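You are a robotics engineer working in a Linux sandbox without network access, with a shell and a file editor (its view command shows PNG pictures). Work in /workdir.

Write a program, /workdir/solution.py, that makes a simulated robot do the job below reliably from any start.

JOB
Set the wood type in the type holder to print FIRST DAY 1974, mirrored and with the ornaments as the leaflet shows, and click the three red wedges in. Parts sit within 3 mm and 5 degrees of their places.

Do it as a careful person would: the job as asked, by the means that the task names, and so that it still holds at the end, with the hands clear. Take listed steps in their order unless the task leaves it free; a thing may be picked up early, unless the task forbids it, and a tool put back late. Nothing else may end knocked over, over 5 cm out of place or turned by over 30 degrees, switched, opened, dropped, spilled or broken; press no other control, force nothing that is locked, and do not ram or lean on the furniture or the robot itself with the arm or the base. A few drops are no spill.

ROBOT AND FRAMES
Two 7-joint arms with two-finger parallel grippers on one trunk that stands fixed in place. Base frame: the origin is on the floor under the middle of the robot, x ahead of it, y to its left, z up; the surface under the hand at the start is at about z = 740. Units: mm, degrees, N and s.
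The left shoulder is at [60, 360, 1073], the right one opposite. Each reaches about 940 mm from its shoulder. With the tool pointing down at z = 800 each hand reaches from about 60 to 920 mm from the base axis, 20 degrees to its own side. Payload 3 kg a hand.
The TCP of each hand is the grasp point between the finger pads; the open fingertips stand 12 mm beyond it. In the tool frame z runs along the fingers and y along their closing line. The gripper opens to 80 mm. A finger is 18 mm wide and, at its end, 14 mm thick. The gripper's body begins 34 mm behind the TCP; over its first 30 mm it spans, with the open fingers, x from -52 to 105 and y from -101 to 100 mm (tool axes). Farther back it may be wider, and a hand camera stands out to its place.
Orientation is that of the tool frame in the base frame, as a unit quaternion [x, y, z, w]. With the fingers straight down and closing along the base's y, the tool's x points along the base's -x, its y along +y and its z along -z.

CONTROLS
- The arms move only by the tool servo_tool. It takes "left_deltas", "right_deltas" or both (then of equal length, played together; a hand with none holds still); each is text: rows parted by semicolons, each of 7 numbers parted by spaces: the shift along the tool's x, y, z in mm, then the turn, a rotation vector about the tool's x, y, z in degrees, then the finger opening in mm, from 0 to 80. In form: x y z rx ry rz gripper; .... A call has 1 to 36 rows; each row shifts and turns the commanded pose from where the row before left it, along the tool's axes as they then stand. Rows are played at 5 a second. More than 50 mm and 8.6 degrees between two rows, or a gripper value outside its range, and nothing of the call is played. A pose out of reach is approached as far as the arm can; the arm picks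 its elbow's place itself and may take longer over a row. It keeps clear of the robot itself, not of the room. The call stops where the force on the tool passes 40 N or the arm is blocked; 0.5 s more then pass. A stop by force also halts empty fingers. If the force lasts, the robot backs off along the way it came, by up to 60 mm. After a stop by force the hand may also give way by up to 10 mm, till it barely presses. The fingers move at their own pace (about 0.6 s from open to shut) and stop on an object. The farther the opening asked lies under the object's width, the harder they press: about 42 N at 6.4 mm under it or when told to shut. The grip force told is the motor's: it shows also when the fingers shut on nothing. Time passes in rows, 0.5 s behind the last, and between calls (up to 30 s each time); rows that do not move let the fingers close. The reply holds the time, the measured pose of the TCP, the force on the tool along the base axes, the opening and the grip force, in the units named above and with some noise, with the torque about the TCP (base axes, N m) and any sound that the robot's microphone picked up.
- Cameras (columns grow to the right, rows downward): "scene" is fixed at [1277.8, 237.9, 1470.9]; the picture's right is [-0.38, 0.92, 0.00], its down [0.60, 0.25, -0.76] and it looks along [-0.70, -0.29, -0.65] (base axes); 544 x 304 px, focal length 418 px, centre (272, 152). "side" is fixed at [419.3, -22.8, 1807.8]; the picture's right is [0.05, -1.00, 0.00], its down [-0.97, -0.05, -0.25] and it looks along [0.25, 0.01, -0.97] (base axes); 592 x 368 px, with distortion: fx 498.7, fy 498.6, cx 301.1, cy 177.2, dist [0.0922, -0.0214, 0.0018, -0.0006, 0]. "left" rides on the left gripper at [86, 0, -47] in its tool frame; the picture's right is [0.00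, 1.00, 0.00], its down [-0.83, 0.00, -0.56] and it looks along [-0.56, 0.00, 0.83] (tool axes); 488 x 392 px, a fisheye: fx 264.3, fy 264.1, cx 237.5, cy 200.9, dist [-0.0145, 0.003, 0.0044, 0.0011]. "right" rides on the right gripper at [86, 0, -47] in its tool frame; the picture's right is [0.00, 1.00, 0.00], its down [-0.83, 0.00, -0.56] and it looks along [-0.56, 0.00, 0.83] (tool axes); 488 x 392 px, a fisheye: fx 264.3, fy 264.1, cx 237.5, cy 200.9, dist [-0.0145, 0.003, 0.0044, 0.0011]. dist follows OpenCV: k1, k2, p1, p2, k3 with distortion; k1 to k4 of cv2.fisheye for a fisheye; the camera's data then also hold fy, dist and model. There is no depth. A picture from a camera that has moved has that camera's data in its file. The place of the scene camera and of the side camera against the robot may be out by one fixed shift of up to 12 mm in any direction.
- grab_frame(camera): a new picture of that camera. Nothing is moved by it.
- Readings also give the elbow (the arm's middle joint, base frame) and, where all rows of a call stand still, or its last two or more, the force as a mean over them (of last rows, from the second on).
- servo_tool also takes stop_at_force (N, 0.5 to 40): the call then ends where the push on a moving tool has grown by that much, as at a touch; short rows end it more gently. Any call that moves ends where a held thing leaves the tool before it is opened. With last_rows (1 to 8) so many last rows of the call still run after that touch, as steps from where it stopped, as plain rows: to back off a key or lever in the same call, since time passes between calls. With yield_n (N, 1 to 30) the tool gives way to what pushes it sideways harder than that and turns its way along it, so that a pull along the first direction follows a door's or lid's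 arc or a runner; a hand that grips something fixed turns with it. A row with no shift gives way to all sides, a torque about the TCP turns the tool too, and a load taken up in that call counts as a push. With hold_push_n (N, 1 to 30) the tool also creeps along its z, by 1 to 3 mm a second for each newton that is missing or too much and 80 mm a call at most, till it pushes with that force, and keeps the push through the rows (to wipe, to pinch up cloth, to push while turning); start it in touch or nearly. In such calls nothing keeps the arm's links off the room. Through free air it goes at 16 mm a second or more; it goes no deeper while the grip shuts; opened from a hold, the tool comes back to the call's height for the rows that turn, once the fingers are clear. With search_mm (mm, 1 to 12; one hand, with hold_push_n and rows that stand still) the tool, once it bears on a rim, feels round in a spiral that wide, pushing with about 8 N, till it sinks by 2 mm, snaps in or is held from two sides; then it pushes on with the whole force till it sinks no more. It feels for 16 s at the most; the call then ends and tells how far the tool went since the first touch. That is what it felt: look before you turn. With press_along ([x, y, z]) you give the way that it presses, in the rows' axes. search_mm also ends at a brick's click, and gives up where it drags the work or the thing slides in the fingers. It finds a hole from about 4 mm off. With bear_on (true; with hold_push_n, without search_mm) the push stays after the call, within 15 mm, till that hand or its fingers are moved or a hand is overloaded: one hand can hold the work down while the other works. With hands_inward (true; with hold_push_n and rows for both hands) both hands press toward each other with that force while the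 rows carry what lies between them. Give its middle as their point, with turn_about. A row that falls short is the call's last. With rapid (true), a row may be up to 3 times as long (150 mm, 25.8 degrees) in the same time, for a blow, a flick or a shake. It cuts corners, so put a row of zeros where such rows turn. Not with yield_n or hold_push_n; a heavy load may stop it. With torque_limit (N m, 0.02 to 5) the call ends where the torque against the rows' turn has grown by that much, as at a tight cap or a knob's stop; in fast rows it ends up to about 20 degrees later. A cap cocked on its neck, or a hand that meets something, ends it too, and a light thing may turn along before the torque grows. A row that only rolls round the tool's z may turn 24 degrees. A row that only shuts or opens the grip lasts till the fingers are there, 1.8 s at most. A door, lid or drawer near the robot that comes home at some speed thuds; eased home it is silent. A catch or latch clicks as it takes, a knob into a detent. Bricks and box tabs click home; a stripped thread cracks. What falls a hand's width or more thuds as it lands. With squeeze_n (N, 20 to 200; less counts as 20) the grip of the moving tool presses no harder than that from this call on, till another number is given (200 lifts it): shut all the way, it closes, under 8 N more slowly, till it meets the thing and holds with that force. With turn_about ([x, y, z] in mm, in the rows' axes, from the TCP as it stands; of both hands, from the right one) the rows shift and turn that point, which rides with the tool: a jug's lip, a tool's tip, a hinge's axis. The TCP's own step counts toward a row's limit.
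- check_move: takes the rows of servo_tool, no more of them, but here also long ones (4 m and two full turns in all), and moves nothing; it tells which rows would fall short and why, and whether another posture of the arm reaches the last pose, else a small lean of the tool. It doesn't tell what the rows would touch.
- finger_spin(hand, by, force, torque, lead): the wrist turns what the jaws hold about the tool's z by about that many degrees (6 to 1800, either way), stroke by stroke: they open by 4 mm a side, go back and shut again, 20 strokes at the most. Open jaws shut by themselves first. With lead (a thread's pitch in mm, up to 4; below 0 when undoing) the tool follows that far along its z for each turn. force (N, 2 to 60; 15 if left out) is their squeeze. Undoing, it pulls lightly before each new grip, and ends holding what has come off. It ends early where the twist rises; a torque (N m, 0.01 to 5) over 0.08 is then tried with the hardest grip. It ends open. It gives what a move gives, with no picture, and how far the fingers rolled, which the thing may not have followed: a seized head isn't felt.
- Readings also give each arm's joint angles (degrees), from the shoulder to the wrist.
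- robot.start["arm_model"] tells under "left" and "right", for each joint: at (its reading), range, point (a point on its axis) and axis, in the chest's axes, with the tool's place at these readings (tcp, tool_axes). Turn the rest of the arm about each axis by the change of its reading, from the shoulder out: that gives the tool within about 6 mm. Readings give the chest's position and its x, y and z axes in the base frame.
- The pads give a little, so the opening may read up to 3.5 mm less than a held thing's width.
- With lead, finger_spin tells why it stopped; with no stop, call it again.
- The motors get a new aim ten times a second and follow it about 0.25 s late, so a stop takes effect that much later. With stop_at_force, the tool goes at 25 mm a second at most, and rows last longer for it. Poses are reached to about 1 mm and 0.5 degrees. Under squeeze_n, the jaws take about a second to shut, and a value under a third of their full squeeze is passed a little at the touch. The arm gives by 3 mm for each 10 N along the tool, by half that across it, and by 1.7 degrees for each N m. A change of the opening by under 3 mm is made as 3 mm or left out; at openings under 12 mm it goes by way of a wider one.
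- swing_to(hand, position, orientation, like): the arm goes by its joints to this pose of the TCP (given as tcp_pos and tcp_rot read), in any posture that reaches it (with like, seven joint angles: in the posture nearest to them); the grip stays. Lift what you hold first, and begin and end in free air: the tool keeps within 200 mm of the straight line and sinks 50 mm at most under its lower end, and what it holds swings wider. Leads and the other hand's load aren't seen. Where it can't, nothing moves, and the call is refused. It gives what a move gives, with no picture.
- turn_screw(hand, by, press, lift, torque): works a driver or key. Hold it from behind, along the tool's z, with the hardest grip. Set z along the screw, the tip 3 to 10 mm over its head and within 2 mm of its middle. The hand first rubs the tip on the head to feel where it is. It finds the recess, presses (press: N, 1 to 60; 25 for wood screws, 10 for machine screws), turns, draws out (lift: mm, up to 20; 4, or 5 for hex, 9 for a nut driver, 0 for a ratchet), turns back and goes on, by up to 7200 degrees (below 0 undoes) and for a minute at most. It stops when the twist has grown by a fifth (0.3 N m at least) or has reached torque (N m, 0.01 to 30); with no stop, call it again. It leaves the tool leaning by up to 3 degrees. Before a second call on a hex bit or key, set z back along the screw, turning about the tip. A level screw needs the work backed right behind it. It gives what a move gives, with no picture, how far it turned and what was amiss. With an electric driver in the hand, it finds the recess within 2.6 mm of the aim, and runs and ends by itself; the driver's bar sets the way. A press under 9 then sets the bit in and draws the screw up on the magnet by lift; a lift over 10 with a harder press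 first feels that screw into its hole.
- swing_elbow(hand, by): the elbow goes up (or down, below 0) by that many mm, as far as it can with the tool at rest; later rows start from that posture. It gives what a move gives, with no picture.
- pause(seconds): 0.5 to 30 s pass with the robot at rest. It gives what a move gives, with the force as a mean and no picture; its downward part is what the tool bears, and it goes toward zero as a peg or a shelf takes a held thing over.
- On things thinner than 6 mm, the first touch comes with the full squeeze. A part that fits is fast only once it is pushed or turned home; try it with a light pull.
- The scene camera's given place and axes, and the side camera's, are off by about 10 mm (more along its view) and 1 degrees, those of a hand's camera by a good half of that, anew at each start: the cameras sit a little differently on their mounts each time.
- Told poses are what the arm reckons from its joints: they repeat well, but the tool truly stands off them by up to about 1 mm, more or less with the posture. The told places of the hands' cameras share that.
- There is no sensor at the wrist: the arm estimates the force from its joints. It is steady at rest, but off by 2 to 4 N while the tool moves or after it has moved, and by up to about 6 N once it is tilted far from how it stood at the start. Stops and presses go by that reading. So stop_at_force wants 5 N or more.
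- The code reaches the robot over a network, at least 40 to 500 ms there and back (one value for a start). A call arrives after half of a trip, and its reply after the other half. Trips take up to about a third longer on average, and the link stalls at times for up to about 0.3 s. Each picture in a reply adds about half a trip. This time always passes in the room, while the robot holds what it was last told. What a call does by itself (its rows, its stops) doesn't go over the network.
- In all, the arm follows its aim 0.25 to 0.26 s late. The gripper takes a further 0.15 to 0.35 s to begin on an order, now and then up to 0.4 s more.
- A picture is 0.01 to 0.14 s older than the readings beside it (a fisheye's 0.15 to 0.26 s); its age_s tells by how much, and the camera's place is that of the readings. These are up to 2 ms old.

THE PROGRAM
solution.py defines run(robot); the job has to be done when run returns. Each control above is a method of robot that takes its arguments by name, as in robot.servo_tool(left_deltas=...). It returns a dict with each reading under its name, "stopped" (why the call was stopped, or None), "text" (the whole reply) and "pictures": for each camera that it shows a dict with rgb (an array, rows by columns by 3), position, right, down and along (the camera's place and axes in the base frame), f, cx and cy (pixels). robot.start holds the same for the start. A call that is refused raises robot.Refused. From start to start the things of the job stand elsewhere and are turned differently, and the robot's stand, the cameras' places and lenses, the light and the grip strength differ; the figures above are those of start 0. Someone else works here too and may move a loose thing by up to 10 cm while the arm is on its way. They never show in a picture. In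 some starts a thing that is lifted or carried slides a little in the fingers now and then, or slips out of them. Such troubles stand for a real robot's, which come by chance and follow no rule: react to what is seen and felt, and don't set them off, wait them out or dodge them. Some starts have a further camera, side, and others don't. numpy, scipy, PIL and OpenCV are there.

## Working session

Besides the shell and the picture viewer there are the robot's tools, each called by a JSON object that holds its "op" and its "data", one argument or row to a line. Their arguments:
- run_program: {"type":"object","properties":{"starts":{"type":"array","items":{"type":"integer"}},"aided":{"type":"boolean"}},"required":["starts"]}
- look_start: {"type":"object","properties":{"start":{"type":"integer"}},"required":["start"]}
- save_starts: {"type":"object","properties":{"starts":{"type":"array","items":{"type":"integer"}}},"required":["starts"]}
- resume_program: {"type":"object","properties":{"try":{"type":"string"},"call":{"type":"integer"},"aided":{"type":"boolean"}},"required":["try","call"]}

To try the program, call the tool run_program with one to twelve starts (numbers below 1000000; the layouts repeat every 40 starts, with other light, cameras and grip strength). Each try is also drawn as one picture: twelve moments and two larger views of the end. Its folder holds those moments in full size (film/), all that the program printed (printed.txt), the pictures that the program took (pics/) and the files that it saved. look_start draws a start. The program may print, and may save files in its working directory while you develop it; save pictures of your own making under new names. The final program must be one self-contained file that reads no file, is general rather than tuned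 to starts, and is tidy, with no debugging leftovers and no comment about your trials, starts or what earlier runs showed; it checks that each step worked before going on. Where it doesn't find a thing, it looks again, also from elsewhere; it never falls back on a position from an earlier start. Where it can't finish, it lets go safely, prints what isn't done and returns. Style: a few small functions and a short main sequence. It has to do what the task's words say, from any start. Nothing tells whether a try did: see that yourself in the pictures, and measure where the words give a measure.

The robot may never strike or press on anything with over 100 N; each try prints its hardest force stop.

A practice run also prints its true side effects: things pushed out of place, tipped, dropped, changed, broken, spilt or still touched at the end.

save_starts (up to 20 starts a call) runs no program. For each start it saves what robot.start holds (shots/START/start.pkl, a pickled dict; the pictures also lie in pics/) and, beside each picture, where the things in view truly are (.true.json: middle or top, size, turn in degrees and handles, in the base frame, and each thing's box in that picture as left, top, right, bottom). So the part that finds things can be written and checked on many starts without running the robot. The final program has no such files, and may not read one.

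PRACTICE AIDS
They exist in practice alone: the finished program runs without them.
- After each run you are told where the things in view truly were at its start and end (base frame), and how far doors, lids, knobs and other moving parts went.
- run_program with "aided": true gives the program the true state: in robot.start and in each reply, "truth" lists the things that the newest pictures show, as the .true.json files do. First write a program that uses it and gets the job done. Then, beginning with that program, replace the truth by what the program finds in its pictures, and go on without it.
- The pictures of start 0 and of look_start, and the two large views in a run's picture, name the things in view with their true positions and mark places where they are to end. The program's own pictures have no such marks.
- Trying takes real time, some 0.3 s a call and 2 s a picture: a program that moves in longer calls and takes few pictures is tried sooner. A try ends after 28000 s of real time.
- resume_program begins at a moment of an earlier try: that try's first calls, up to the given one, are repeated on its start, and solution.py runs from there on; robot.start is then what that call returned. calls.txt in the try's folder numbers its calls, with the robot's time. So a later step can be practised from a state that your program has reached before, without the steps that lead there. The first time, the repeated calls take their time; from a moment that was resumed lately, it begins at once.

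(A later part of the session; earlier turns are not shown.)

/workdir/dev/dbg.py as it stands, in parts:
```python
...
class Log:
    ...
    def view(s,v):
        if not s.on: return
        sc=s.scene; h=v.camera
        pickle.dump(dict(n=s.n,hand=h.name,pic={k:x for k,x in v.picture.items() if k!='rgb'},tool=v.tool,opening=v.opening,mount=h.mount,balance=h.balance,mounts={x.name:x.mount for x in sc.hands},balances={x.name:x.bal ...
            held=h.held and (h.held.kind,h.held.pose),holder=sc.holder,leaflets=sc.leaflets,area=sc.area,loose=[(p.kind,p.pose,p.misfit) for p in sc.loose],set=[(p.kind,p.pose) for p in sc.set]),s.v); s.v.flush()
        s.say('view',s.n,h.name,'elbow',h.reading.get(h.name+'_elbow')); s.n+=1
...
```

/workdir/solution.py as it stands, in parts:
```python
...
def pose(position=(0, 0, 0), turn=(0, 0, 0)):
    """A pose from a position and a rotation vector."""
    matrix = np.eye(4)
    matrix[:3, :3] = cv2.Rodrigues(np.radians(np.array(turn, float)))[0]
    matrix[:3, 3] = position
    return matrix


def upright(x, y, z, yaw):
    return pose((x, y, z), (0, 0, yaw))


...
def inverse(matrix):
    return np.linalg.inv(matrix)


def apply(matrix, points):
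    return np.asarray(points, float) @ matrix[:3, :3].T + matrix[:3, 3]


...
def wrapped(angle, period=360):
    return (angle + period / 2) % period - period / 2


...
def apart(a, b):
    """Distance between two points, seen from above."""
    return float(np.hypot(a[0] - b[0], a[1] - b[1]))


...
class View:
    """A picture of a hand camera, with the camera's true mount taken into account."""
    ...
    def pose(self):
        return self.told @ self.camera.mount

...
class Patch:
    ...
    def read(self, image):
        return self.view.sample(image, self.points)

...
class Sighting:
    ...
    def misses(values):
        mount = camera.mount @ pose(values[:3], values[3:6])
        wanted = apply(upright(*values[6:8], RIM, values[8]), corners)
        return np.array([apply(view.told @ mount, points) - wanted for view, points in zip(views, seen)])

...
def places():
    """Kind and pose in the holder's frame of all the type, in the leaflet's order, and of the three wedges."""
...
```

```bash
cd /workdir; sed -n 1370,1810p solution.py
```

```text
        at = on_level(kind, pose(turn=lean * (rest @ hold)[:3, 1]) @ rest, TABLE)
        if lowest(at @ hold, opening) > TABLE + 2 and (at @ hold)[2, 2] < -0.5:
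            return (tilt_of(rest) + 2 * abs(lean)) / 3, at, on_level(kind, rest, TABLE)
    return np.inf, None, None


def fetchings(scene, part):
    """Cost, hand and grip of each square way to take a part up and put it down; the more upright, the cheaper."""
    costs = {grip: landing(part.kind, grip.hold(part))[0] + grip.cost(part)
             for grip in SQUARE_GRIPS if grip.bite(part) > 45 or not part.stands}
    return [(costs[grip], hand, grip) for hand, grip in product(scene.hands, costs)]


def odd_grip(hand, part, obstacles, heading):
    """The least awkward grip round this heading with which the hand gets at a part in a tight place."""
    def cost(values):
        grip = Grip(*values)
        leeway, room = margins(hand, grip.tool(part), grip.opening(part), obstacles)
        wants = max(12 - leeway, 0) + 3 * max(6 - room, 0) + max(90 - grip.bite(part), 0) / 3
        return grip.awkwardness + wants + 20 * max(2 - leeway, 2.5 - room, 5 - grip.bite(part) / 9, 0)

    aside = max(35 - reach_along(part, unit(part.pose[:3, 0] + part.pose[:3, 1])), 1)
    bounds = [(heading - 45, heading + 45), (-58, 32), (-25, 25), (4.5, 12), (-5, 5), (-aside, aside)]
    return Grip(*differential_evolution(cost, bounds, maxiter=45, popsize=8, seed=heading, polish=False).x.tolist())


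def ways_to_take(scene, part, place):
    """Hands and grips for a part, the best first: those that can set it, then those that can only fetch it."""
    near = round_about(scene.obstacles(without=part), part.middle)
    if part.stands:
        yield from takings(settings(scene, place), part, near)
    yield from takings(fetchings(scene, part), part, near)[:12]
    hands = [hand for hand in scene.hands if apart(hand.shoulder, part.middle) < 990]
    for headings in ((0, 90, 180, 270), (45, 135, 225, 315)):
        grips = [(hand, odd_grip(hand, part, near, heading)) for hand, heading in product(hands, headings)]
        yield from takings([(grip.cost(part), hand, grip) for hand, grip in grips], part, near)


def free_spots(scene, obstacles):
    """Places among the parts with plenty of room, the handiest for both hands first."""
    spots = grid(np.arange(400, 800, 20), np.arange(-300, 400, 20), 0).reshape(-1, 3)
    spots = [spot for spot in spots if scene.in_area(spot, 40)]
    room = KDTree(obstacles[:, :2]).query(np.array(spots)[:, :2])[0]
    costs = [apart(spot, (560, scene.holder[1, 3] / 2)) - 6 * min(free, 70) for spot, free in zip(spots, room)]
    return [spots[n] for n in np.argsort(costs) if room[n] > 35]


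def stopovers(scene, hand, place):
    """Poses on the table for the held part, from which it can be taken on toward its place."""
    hold, obstacles = inverse(hand.held.pose), scene.obstacles()
    _, touching, rest = landing(place.kind, hold)
    if rest is None:
        return
    options = settings(scene, place) if tilt_of(rest) < 45 else fetchings(scene, Part(place.kind, rest))
    options = [option for option in options if option[0] < min(cost for cost, *_ in options) + 12]
    for spot in free_spots(scene, obstacles)[:180:3]:
        near, costs = round_about(obstacles, (*spot[:2], TABLE)), {}
        for yaw in range(0, 360, 20):
            cost = strain(hand, upright(*spot, yaw) @ touching @ hold, opening_for(place.kind, hold), near)
            if cost < np.inf and (onward := takings(options, Part(place.kind, upright(*spot, yaw) @ rest), near)):
                costs[yaw] = cost + onward[0][0]
        yield from [upright(*spot, yaw) @ touching for yaw in sorted(costs, key=costs.get)[:2]]


# ---------------------------------------------------------------- taking a part up and putting it down


def go_above(scene, hand, tool):
    """Takes the hand to above a pose, if the arm can go on to that pose; tells whether it did."""
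    make_way(scene, hand)
    poses = route(scene, hand, hand.tool, above(tool))
    if poses is None or not hand.can_follow(poses + hand.line(above(tool), tool)):
        return False
    travel(scene, hand, above(tool))
    return True


def approach(scene, part, place):
    """Takes a hand to above the part, turned for the best grip; gives that hand and the grip."""
    for _, hand, grip in ways_to_take(scene, part, place):
        hand.opening = grip.opening(part)
        if go_above(scene, hand, grip.tool(part)):
            return hand, grip
    scene.loose.remove(part)
    scene.lost = part.middle
    scene.lost = drag_clear(scene, part)
    raise Setback(f"the {part.kind} can't be gripped where it is")


def look_closely(scene, hand, part):
    """The part as a look from close by shows it, if it still is as it was seen before."""
    view = hand.look()
    scene.loose.remove(part)
    scene.lost = part.middle
    if part.stands and not part.seated and slant(view, part.middle) < 58:
        seen = recognise([view], part.middle, scene.known, part.level)
    elif part.sure:
        seen = fit_part([view], part, scene.known)
    else:
        examine(scene, part.middle, part.kind)
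        raise Setback("the part's face can't be read from there")
    if not note(scene, seen, sure=True) or not alike(seen, part, 20) or apart(seen.middle, part.middle) > 8:
        raise Setback(f"the {part.kind} isn't as it was seen before")
    note_neighbours(scene, view, seen.middle)
    seen.pose = min(same_looking(seen.kind, seen.pose), key=lambda at: angle_between(part.pose, at))
    return seen


def between_pads(part, width):
    """A gripped part in the tool's frame, turned flat against the pads if the opening tells that it has."""
    axis = np.abs(part.pose[1, :3]).argmax()
    turn = Rotation.align_vectors([(0, np.sign(part.pose[1, axis]), 0)], [part.pose[:3, axis]])[0]
    flat = width < (*KINDS[part.kind][:2], FACE)[axis] + 0.5
    return Part(part.kind, nudged(part.pose, np.r_[0, 0, 0, turn.as_rotvec(degrees=True) * flat]))


def take(scene, hand, part, grip):
    """Grips the part and lifts it."""
    tool, hold = grip.tool(part), grip.hold(part)
    if margins(hand, tool, hand.opening, scene.obstacles(without=part))[1] < 0.5:
        raise Setback("there is no room for this grip")
    hand.settle(tool @ pose((0, 0, -grip.depth - 9)), 0.8, 1.0)
    hand.shift(tool[:3, 2] * (tool[:3, 2] @ (tool - hand.tool)[:3, 3]), step=5, stop_at_force=8)
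    short = tool[:3, 2] @ (tool - hand.tool)[:3, 3]
    if short > grip.depth / 2:
        raise Setback("the fingers have met something")
    hand.set_fingers(0)
    if not min(KINDS[part.kind][:2]) - 4 < hand.width < opening_for(part.kind, hold) - 4:
        raise Setback("the fingers haven't got the part")
    scene.loose.remove(part)
    hand.held, hand.misses = between_pads(Part(part.kind, inverse(hold @ pose((0, 0, -short)))), hand.width), 0
    if stopped := hand.move(above(hand.tool), step=15, rest=0):
        raise Setback(stopped)


def fetch(scene, part, place):
    """Takes a part up for a place; gives the hand that holds it."""
    hand, grip = approach(scene, part, place)
    take(scene, hand, look_closely(scene, hand, part), grip)
    return hand


def measure_hold(scene, hand, view):
    """Finds how the part sits in the fingers now; it may have slid."""
    freedoms = np.kron(np.diag([1, 4]), view.tool[:3, :3].T)
    flat = np.abs(hand.held.pose[1, :3]).max() > 0.995
    seen = fit_part([view], carried(hand), scene.known, freedoms[:2])
    slid = fit_part([view], seen, scene.known, freedoms[[0, 1, 2, 4]] if flat else freedoms, stages=3)
    seen = slid if slid.misfit < 0.8 * seen.misfit - 0.015 else seen
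    if seen.misfit < 0.35:
        hand.held = Part(seen.kind, inverse(view.tool) @ seen.pose)


def lower_onto_table(hand, tool):
    """Lowers the held part from above this pose till it touches the table, and lets go; gives it as it was then."""
    tool = shifted(tool, (0, 0, TABLE - Part(hand.held.kind, tool @ hand.held.pose).level))
    if not hand.move(shifted(tool, (0, 0, 5)), step=10, rest=0, stop_at_force=8):
        hand.lower(tool[2, 3] - 2, 1, 5)
    part, hand.held = carried(hand), None
    hand.set_fingers(hand.width + 10)
    hand.move(above(hand.tool), step=20)
    return part


def put_down(scene, hand, place):
    """Puts the held part on the table, standing if it can be, to take it up again in a better way."""
    for _ in range(3):
        hold = inverse(hand.held.pose)
        spot = next((at for at in stopovers(scene, hand, place) if go_above(scene, hand, at @ hold)), None)
        if spot is None:
            raise Setback("there is no room to put the part down")
        measure_hold(scene, hand, view := hand.look())
        if not note_neighbours(scene, view, spot[:3, 3]) and angle_between(inverse(hold), hand.held.pose) < 6:
            break
    part = lower_onto_table(hand, spot @ hold)
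    scene.lost = part.middle
    if tilt_of(part.pose) < 30:
        scene.loose.append(Part(part.kind, upright(*part.pose[:2, 3], TABLE, yaw_of(part.pose)), sure=True))
    else:
        examine(scene, part.middle, part.kind)


# ---------------------------------------------------------------- setting a part into the holder


def seating(scene, hand, place):
    """The tool's pose with the held part seated in its place, or None if it can't be set as it is held."""
    hold = inverse(hand.held.pose)
    if abs(hold[1, 1]) < 0.995 or hold[2, 2] > -0.95:
        return None
    cost, tool = best_seat(scene, hand, place, hold)
    drop = drop_at(scene, place, tool, hand.width)
    return tool if cost < np.inf and drop < 9.8 else None


def aim_at(scene, hand, place):
    """Measures holder and hold; gives the tool's pose with the part seated, or None if it can't be set so."""
    tool = seating(scene, hand, place)
    for _ in range(4):
        if tool is None:
            break
        measure_hold(scene, hand, measure_holder(scene, hand, tool))
        meant, tool = tool, seating(scene, hand, place)
        if tool is not None and np.linalg.norm((tool - meant)[:3, 3]) < 15 and angle_between(tool, meant) < 45:
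            return tool
    return None


def lag(scene, place):
    """How far short of its own place the last part in this place's row stands."""
    row = [at.pose[0, 3] - part.pose[0, 3] for part, at in zip(scene.set, places()) if at in row_of(place)]
    return max(row[-1], 0) if row else 0.0


def lower_in(hand, tool, drop, allowance):
    """Lowers the held part to so far above its seat; if it meets the rim, feels round for the way in."""
    depth, ready = tool[2, 3] + drop, shifted(tool, (0, 0, FACE + 4))
    hand.settle(ready)
    if hand.off(ready) > 2.5:
        raise Setback("the arm falls short of the pocket")
    for _ in range(3):
        hand.lower(depth, 2, 5)
        height = hand.tool[2, 3]
        if height < depth + allowance:
            return
        if abs(height - tool[2, 3] - (RIM - FLOOR)) < 2:
            hand.play([hand.tool], hold_push_n=6, search_mm=3)
            if hand.tool[2, 3] > height - 2:
                break
    raise Setback("the part doesn't go into its pocket")


def slide_to(scene, hand, tool, force):
    """Slides along the pocket, at the height of this pose, till level with it or till the row is closed."""
    along = scene.holder[:3, 0]
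    for _ in range(3):
        if (way := along @ (tool - hand.tool)[:3, 3]) > 0.6:
            hand.move(at_height(shifted(hand.tool, way * along), tool[2, 3]), 1.2, stop_at_force=force)


def insert(scene, hand, place, tool):
    """Sets the held part into its pocket, close up to its neighbour, and lets go."""
    def short_by(gap):
        return shifted(tool, -gap * scene.holder[:3, 0])

    drop = drop_at(scene, place, tool, hand.width)
    if hand.off(tool) > 130:
        travel(scene, hand, above(tool))
    if place in row_of(place)[:-1]:
        lower_in(hand, short_by(lag(scene, place) + 4.5), drop, 1.2)
        slide_to(scene, hand, shifted(short_by(1.1), (0, 0, drop)), 7)
    else:
        lower_in(hand, short_by(0.3 * (place.kind == "wedge")), drop, 2.5)
    scene.lost, hand.held = carried(hand).middle, None
    hand.set_fingers(hand.width + 3.6)
    hand.rise()


def shortfall(scene, part, place):
    """How far short of this place a part stands, the right way round, in the place's pocket; None if it doesn't."""
    room = place.pose[0, 3] - row_of(place)[-1].pose[0, 3] + 4.5
    for at in same_looking(part.kind, part.pose):
        miss = inverse(scene.holder @ place.pose) @ at
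        along, across, up = miss[:3, 3]
        if -room < along < 3.5 and abs(across) < 2 and abs(up) < 5 and angle_between(np.eye(4), miss) < 12:
            return -along
    return None


def check_seat(scene, hand, place, tool):
    """Looks where the part has come to stand."""
    seen = next_in_row(scene, [measure_holder(scene, hand, tool, [place])])
    if seen.misfit < 0.8 * GOOD_FIT and shortfall(scene, seen, place) is not None:
        scene.loose.append(seen)
    else:
        examine(scene, apply(scene.holder @ place.pose, (-6, 0, 10)), place.kind)


def point_at(scene, spot, added=(), turns=(0, 180), pitches=(0, 8, -8, 16, -16)):
    """Takes shut fingertips to just above a spot in the holder's frame; gives the hand and its pose at the spot."""
    def tool(turn, pitch):
        return pointing(apply(scene.holder, spot), yaw_of(scene.holder) + turn, pitch) @ pose((0, 0, -TIP))

    costs = {(hand, turn, pitch): abs(pitch) / 3 + strain(hand, tool(turn, pitch), 0, scene.fixtures)
             for hand, turn, pitch in product(scene.hands, turns, pitches)}
    for hand, *way in sorted((way for way in costs if costs[way] < np.inf), key=costs.get):
        hand.opening = 0.0
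        if go_above(scene, hand, tool(*way)):
            measure_holder(scene, hand, tool(*way), added)
            travel(scene, hand, above(tool(*way)))
            hand.settle(at_height(tool(*way), RIM + 32), 0.6, 0.6)
            return hand, tool(*way)
    raise Setback("the holder is out of reach")


def push_home(scene, place, short, added=()):
    """Pushes a row together from behind a part that stands so far short of this place; gives the hand."""
    hand, tool = point_at(scene, apply(place.pose, (-KINDS[place.kind][0] / 2 - 12 - short, 0, 15)), added)
    if hand.lower(tool[2, 3], 2, 7):
        slide_to(scene, hand, shifted(tool, (short + 4) * scene.holder[:3, 0]), 5)
        hand.shift(-5 * scene.holder[:3, 0])
    hand.rise()
    return hand


def drag_clear(scene, part):
    """Drags a part that lies in a pocket to where fingers fit before and behind it; gives where it is then."""
    x, y, _ = apply(inverse(scene.holder), part.middle)
    middle, row, length, _ = min(POCKETS[:3], key=lambda pocket: abs(pocket[1] - y))
    front = min([middle + length / 2] + [other.corners[:, 0].min() for other in scene.set if other.pose[1, 3] == row])
    back, top = middle - length / 2, part.corners[:, 2].max() - RIM
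    way = max(min((front + back) / 2, front - 32), back + 12) - x
    if part.stands or abs(part.level - FLOOR) > 3 or not back < x < front or abs(way) < 3:
        return part.middle
    hand, tool = point_at(scene, (np.clip(x, back + 16, front - 17), row, top), turns=(90, 270), pitches=(0, 5, -5))
    hand.lower(tool[2, 3] - 2, 1, 5)
    if hand.tool[2, 3] < tool[2, 3] + 1.2:
        hand.shift(way * scene.holder[:3, 0], 1.5, hold_push_n=5)
    hand.rise()
    return part.middle + way * scene.holder[:3, 0]


def accept(scene, part, place, short):
    """Counts a part as set if the next one can close the gap before it, or else pushes it on; tells which."""
    scene.loose.remove(part)
    standing = Part(place.kind, place.pose @ pose((-short, 0, 0)))
    if place not in row_of(place)[:-1] or short < (3.5 if place is row_of(place)[-2] else 7):
        scene.set.append(standing)
        return True
    scene.lost = part.middle
    hand = push_home(scene, place, short, [standing])
    check_seat(scene, hand, place, hand.tool)
    return False


def set_part(scene, place):
    """Takes a part of the right kind a step nearer to the place; tells whether one stands there."""
    hand = next((hand for hand in scene.hands if hand.held), None)
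    if hand is None:
        part = find(scene, place.kind)
        if (short := shortfall(scene, part, place)) is not None:
            return accept(scene, part, place, short)
        if place.kind == "wedge" and not scene.over_holder(part.middle):
            push_home(scene, row_of(place)[-2], 6)
        hand = fetch(scene, part, place)
    hand.misses += 1
    tool = aim_at(scene, hand, place) if hand.misses <= 2 else None
    if tool is None:
        put_down(scene, hand, place)
    else:
        insert(scene, hand, place, tool)
        check_seat(scene, hand, place, tool)
    return False


def click_in(scene, place):
    """Pushes a wedge down with the shut fingertips; tells whether it has clicked."""
    for force in (25, 32, 38):
        hand, tool = point_at(scene, apply(place.pose, (-5, 0, WEDGE_HEIGHT)))
        clicks = hand.clicks
        hand.lower(tool[2, 3] - force / 2, 1, force)
        hand.rise()
        if hand.clicks > clicks:
            return True
    return False


def shows_face(view, part):
    """Whether the view shows the part's face within 3 mm of where it is meant to be."""
    if part.kind == "wedge":
        top = apply(part.pose, grid((-3, 3), (-6, 6), WEDGE_HEIGHT))
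        return bool(np.all(view.sample(view.red, top) > view.sample(view.wood, top)))
    face = cv2.resize(glyph(part.kind)[0].T, None, fx=0.25, fy=0.25, interpolation=cv2.INTER_AREA)
    xs, ys = (np.arange(-5.5 - size / 2, 6 + size / 2) / 2 for size in face.shape)
    seen = view.sample(view.wood, apply(part.pose, grid(xs, ys, FACE - 1)))
    return best_match(seen, cv2.GaussianBlur(np.float32(255 - face), (0, 0), 1.2))[0] > 0.5


def check_forme(scene):
    """Looks over the filled holder; tells whether every part is to be seen in its place."""
    views = views_round(scene, scene.holder[:3, 3], 130, 2)
    if not any(locate_holder(scene, view) for view in views):
        return False
    parts = [Part(place.kind, scene.holder @ place.pose) for place in places()]
    return all(any(shows_face(view, part) for view in views) for part in parts)


# ---------------------------------------------------------------- the job


def recover(scene):
    """Notes what has slipped out of the fingers, and brings a hand that is down back up."""
    for hand in scene.hands:
        if hand.held and not hand.grips():
            scene.lost, hand.held = carried(hand).middle, None
        if hand.tool[2, 3] < TRAVEL - 4:
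            if not hand.held and hand.opening == 0 and hand.width > 5:
                hand.set_fingers(hand.width + 5)
            hand.move(above(hand.tool), step=15)


def persist(scene, tries, aim, step, *arguments):
    """Repeats a step, which tells whether its aim is reached, and gives up after so many tries."""
    for _ in range(tries):
        try:
            recover(scene)
            if step(scene, *arguments):
                return
        except Setback as setback:
            print(f"While {aim}: {setback}.")
    raise GiveUp(f"{aim} has failed")


def clear_away(scene):
    """Puts down what a hand still holds, and takes both hands out of the way."""
    for hand in scene.hands:
        for spot in free_spots(scene, scene.obstacles()) if hand.held else []:
            if go_above(scene, hand, tool := shifted(hand.tool, spot + (0, 0, TABLE + 15) - carried(hand).middle)):
                lower_onto_table(hand, tool)
                break
    park(scene, scene.hands)
    return True


def run(robot):
    scene = Scene(robot)
    try:
        persist(scene, 3, "finding the things", look_round)
        for place in places():
            persist(scene, 20, f"setting the {place.kind}", set_part, place)
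            if place.kind == "wedge":
                persist(scene, 3, "clicking a wedge in", click_in, place)
        persist(scene, 2, "checking the type", check_forme)
        print("The type is set and the three wedges have clicked in.")
    except GiveUp as trouble:
        print(f"Not done: {trouble}. Still to be set:", [place.kind for place in places()[len(scene.set):]])
    with suppress(GiveUp):
        persist(scene, 3, "clearing away", clear_away)
```

```bash
cd /workdir/dev; grep -n "view = View\|return view$" -A2 parts/*.py | head -20; tail -5 /workdir/runs/046_start1026/calls.txt | cut -c1-200
cat > measure.py <<'EOF'
"""Reads 'start: holder x y yaw; x y yaw; ...' lines (true end places) and prints the largest misses."""
import sys, importlib.util, numpy as np
spec = importlib.util.spec_from_file_location("s", "/workdir/solution.py"); s = importlib.util.module_from_spec(spec); spec.loader.exec_module(s)
kinds = ["F","I","R","S","T","D","A","Y","horn","star","1","9","7","4","star"]
for line in sys.stdin:
    name, rest = line.split(":")
    rows = [list(map(float, r.split())) for r in rest.split(";")]
    holder = s.upright(rows[0][0], rows[0][1], s.RIM, rows[0][2])
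    worst, turn = 0, 0
    for kind, (x, y, yaw) in zip(kinds, rows[1:]):
        worst = max(worst, min(s.apart((holder @ p.pose)[:3, 3], (x, y)) for p in s.places() if p.kind == kind))
        turn = max(turn, abs(s.wrapped(yaw - rows[0][2], 180 if kind in s.SAME_BOTH_WAYS else 360)))
    print(name, len(rows) - 1, f"{worst:.1f} mm {turn:.0f} deg")
EOF
python measure.py <<'EOF'
1019: 703 150 113; 650 190 112; 654 179 112; 660 168 113; 666 154 113; 671 140 113; 679 209 113; 685 193 113; 692 178 113; 702 155 112; 708 224 113; 714 212 113; 719 200 113; 725 187 113; 730 172 113; 736 158 -67
1020: 668 8 -84; 707 -46 -84; 706 -35 96; 704 -23 -84; 703 -8 96; 702 7 -84; 674 -56 -84; 672 -39 -84; 671 -23 -84; 669 2 -84; 641 -62 96; 640 -48 -84; 638 -35 -84; 637 -21 -84; 635 -6 -84; 634 9 -84
1021: 751 74 97; 711 128 97; 712 117 97; 713 104 97; 716 89 -84; 717 74 97; 743 138 97; 745 121 97; 747 104 97; 751 80 97; 776 145 -83; 778 131 97; 779 118 97; 781 104 97; 783 89 97; 785 73 -83
1022: 675 -10 -90; 708 -67 -90; 708 -56 90; 709 -43 -90; 709 -29 -90; 709 -14 -90; 675 -74 -90; 675 -57 -90; 675 -40 -90; 675 -16 -90; 641 -77 -90; 641 -63 -90; 642 -50 -90; 641 -36 -90; 641 -21 -90; 642 -5 -90
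1023: 685 -13 -93; 715 -72 -93; 715 -60 87; 716 -48 -93; 718 -33 -93; 719 -18 -93; 681 -76 -93; 682 -60 -93; 683 -43 -93; 685 -18 -93; 652 -5 -93; 648 -63 -93; 650 -50 -93; 650 -36 -93; 651 -21 -93; 647 -77 -93
1024: 675 140 -90; 709 82 -90; 708 94 -90; 709 106 -90; 709 121 90; 709 136 -90; 675 76 -90; 675 93 -90; 675 110 -90; 675 134 -90; 641 73 -90; 642 87 -90; 641 100 -90; 641 114 -90; 642 129 -90; 642 145 90
1025: 551 119 91; 516 177 90; 516 165 -89; 517 152 91; 517 138 -89; 517 123 91; 550 183 91; 550 167 91; 550 150 91; 550 125 91; 583 186 92; 583 173 92; 584 160 92; 584 146 92; 585 131 92; 585 115 -88
1026: 675 112 -88; 711 55 -88; 710 66 -88; 710 79 -88; 709 94 -88; 709 109 -88; 677 48 -88; 676 65 -87; 676 82 -89; 675 107 -89; 641 117 -89; 643 58 -88; 643 71 -88; 642 85 -88; 642 100 -88; 644 44 -88
1027: 729 140 -87; 766 84 -87; 765 95 -87; 765 108 -87; 764 123 -87; 763 138 -87; 733 76 -87; 732 93 -87; 731 109 -87; 730 134 -87; 700 72 -87; 699 86 -87; 698 98 -87; 698 112 -87; 697 127 -87; 695 144 -87
1028: 575 41 -6; 636 69 -6; 625 69 -6; 612 71 -6; 598 72 -6; 583 74 -6; 639 35 -6; 622 36 -6; 606 38 -6; 581 40 -6; 566 8 -6; 624 2 -6; 611 4 -6; 597 5 -6; 582 6 -6; 638 0 -5
EOF
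```

```text
parts/e_hand.py:80:        view = View(picture, self, self.tool, self.width)
parts/e_hand.py-81-        LOG.view(view)  # DEBUG
parts/e_hand.py:82:        return view
parts/e_hand.py-83-
parts/e_hand.py-84-    def wrist_middle(self, tool):
--
parts/f_scene.py:181:            return view
parts/f_scene.py-182-    raise Setback("the holder can't be seen")
parts/f_scene.py-183-
622 1323.4 s servo_tool
623 1323.6 s grab_frame
624 1327.4 s servo_tool
625 1327.6 s grab_frame
626 1331.9 s servo_tool
1019 15 1.4 mm 1 deg
1020 15 2.3 mm 0 deg
1021 15 1.7 mm 1 deg
1022 15 1.8 mm 0 deg
1023 15 1.3 mm 0 deg
1024 15 1.8 mm 0 deg
1025 15 2.3 mm 1 deg
1026 15 1.3 mm 1 deg
1027 15 1.9 mm 0 deg
1028 15 1.6 mm 1 deg
```

```bash
cd /workdir/dev
cat > measure2.py <<'EOF'
import sys, importlib.util, numpy as np
spec = importlib.util.spec_from_file_location("s", "/workdir/solution.py"); s = importlib.util.module_from_spec(spec); spec.loader.exec_module(s)
kinds = ["F","I","R","S","T","D","A","Y","horn","star","1","9","7","4","star"]
out = {}
for line in sys.stdin:
    name, rest = line.split(":")
    rows = [list(map(float, r.split())) for r in rest.split(";")]
    holder = s.upright(rows[0][0], rows[0][1], s.RIM, rows[0][2])
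    for kind, (x, y, yaw) in zip(kinds, rows[1:]):
        local = s.apply(s.inverse(holder), (x, y, 0))[:2]
        n, p = min(((n, p) for n, p in enumerate(s.places()) if p.kind == kind), key=lambda q: s.apart(q[1].pose[:3, 3], local))
        out.setdefault((n, kind), []).append(local - p.pose[:2, 3])
for k in sorted(out):
    print(k, np.round(np.mean(out[k], 0), 2), np.round(np.std(out[k], 0), 2))
EOF
python measure2.py <<'EOF'
1019: 703 150 113; 650 190 112; 654 179 112; 660 168 113; 666 154 113; 671 140 113; 679 209 113; 685 193 113; 692 178 113; 702 155 112; 708 224 113; 714 212 113; 719 200 113; 725 187 113; 730 172 113; 736 158 -67
1020: 668 8 -84; 707 -46 -84; 706 -35 96; 704 -23 -84; 703 -8 96; 702 7 -84; 674 -56 -84; 672 -39 -84; 671 -23 -84; 669 2 -84; 641 -62 96; 640 -48 -84; 638 -35 -84; 637 -21 -84; 635 -6 -84; 634 9 -84
1021: 751 74 97; 711 128 97; 712 117 97; 713 104 97; 716 89 -84; 717 74 97; 743 138 97; 745 121 97; 747 104 97; 751 80 97; 776 145 -83; 778 131 97; 779 118 97; 781 104 97; 783 89 97; 785 73 -83
1022: 675 -10 -90; 708 -67 -90; 708 -56 90; 709 -43 -90; 709 -29 -90; 709 -14 -90; 675 -74 -90; 675 -57 -90; 675 -40 -90; 675 -16 -90; 641 -77 -90; 641 -63 -90; 642 -50 -90; 641 -36 -90; 641 -21 -90; 642 -5 -90
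1023: 685 -13 -93; 715 -72 -93; 715 -60 87; 716 -48 -93; 718 -33 -93; 719 -18 -93; 681 -76 -93; 682 -60 -93; 683 -43 -93; 685 -18 -93; 652 -5 -93; 648 -63 -93; 650 -50 -93; 650 -36 -93; 651 -21 -93; 647 -77 -93
1024: 675 140 -90; 709 82 -90; 708 94 -90; 709 106 -90; 709 121 90; 709 136 -90; 675 76 -90; 675 93 -90; 675 110 -90; 675 134 -90; 641 73 -90; 642 87 -90; 641 100 -90; 641 114 -90; 642 129 -90; 642 145 90
1025: 551 119 91; 516 177 90; 516 165 -89; 517 152 91; 517 138 -89; 517 123 91; 550 183 91; 550 167 91; 550 150 91; 550 125 91; 583 186 92; 583 173 92; 584 160 92; 584 146 92; 585 131 92; 585 115 -88
1026: 675 112 -88; 711 55 -88; 710 66 -88; 710 79 -88; 709 94 -88; 709 109 -88; 677 48 -88; 676 65 -87; 676 82 -89; 675 107 -89; 641 117 -89; 643 58 -88; 643 71 -88; 642 85 -88; 642 100 -88; 644 44 -88
1027: 729 140 -87; 766 84 -87; 765 95 -87; 765 108 -87; 764 123 -87; 763 138 -87; 733 76 -87; 732 93 -87; 731 109 -87; 730 134 -87; 700 72 -87; 699 86 -87; 698 98 -87; 698 112 -87; 697 127 -87; 695 144 -87
1028: 575 41 -6; 636 69 -6; 625 69 -6; 612 71 -6; 598 72 -6; 583 74 -6; 639 35 -6; 622 36 -6; 606 38 -6; 581 40 -6; 566 8 -6; 624 2 -6; 611 4 -6; 597 5 -6; 582 6 -6; 638 0 -5
EOF
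```

```text
(0, 'F') [-0.07  0.17] [0.47 0.48]
(1, 'I') [ 0.37 -0.08] [0.62 0.46]
(2, 'R') [0.45 0.12] [0.48 0.62]
(3, 'S') [0.64 0.09] [0.5  0.52]
(4, 'T') [0.94 0.43] [0.46 0.22]
(5, 'D') [ 0.48 -0.12] [0.36 0.53]
(6, 'A') [ 0.5  -0.15] [0.34 0.42]
(7, 'Y') [ 0.88 -0.01] [0.51 0.38]
(8, 'horn') [ 1.07 -0.01] [0.47 0.57]
(9, 'star') [ 0.26 -0.3 ] [0.44 0.58]
(10, '1') [ 0.53 -0.24] [0.42 0.53]
(11, '9') [ 0.63 -0.11] [0.45 0.5 ]
(12, '7') [ 0.92 -0.31] [0.45 0.55]
(13, '4') [ 1.15 -0.22] [0.55 0.51]
(14, 'star') [ 1.43 -0.14] [0.57 0.31]
```

```bash
cd /workdir/dev
python - <<'EOF'
p='parts/e_hand.py'
t=open(p).read()
old='''        view = View(picture, self, self.tool, self.width)
        LOG.view(view)  # DEBUG
        return view
'''
new='''        LOG.view(view := View(picture, self, self.tool, self.width)); return view  # DEBUG
        return View(picture, self, self.tool, self.width)
'''
assert old in t
open(p,'w').write(t.replace(old,new))
EOF
sh final.sh; python unused.py; diff final_046.py /workdir/solution.py; grep -n "#" /workdir/solution.py | grep -v "# -----"
```

```text
1806 /workdir/solution.py
def run
undefined set()
longest [(27, 'fit_holder'), (21, 'rim_in_view'), (20, 'find_leaflet'), (19, 'suspects'), (19, 'look_round'), (18, 'set_part')]
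771,772c771
<         view = View(picture, self, self.tool, self.width)
<         return view
---
>         return View(picture, self, self.tool, self.width)
28:# Width along the row, depth across it and the strokes of the face, mirrored as they are cut.
55:# The holder seen from above: its outline and its pockets as middle x, middle y, length, width.
58:EDGE = -1.1  # where its edges show, against its top
59:# What the leaflet puts into each pocket, from its right end on; a wedge closes each of the three rows.
62:# Leaflets are A3 sheets that lean back. Their dark and their grey pictures, as corners leftward and upward of the
63:# middle of the foot: first the job's leaflet, then that of the neighbouring kit.
```

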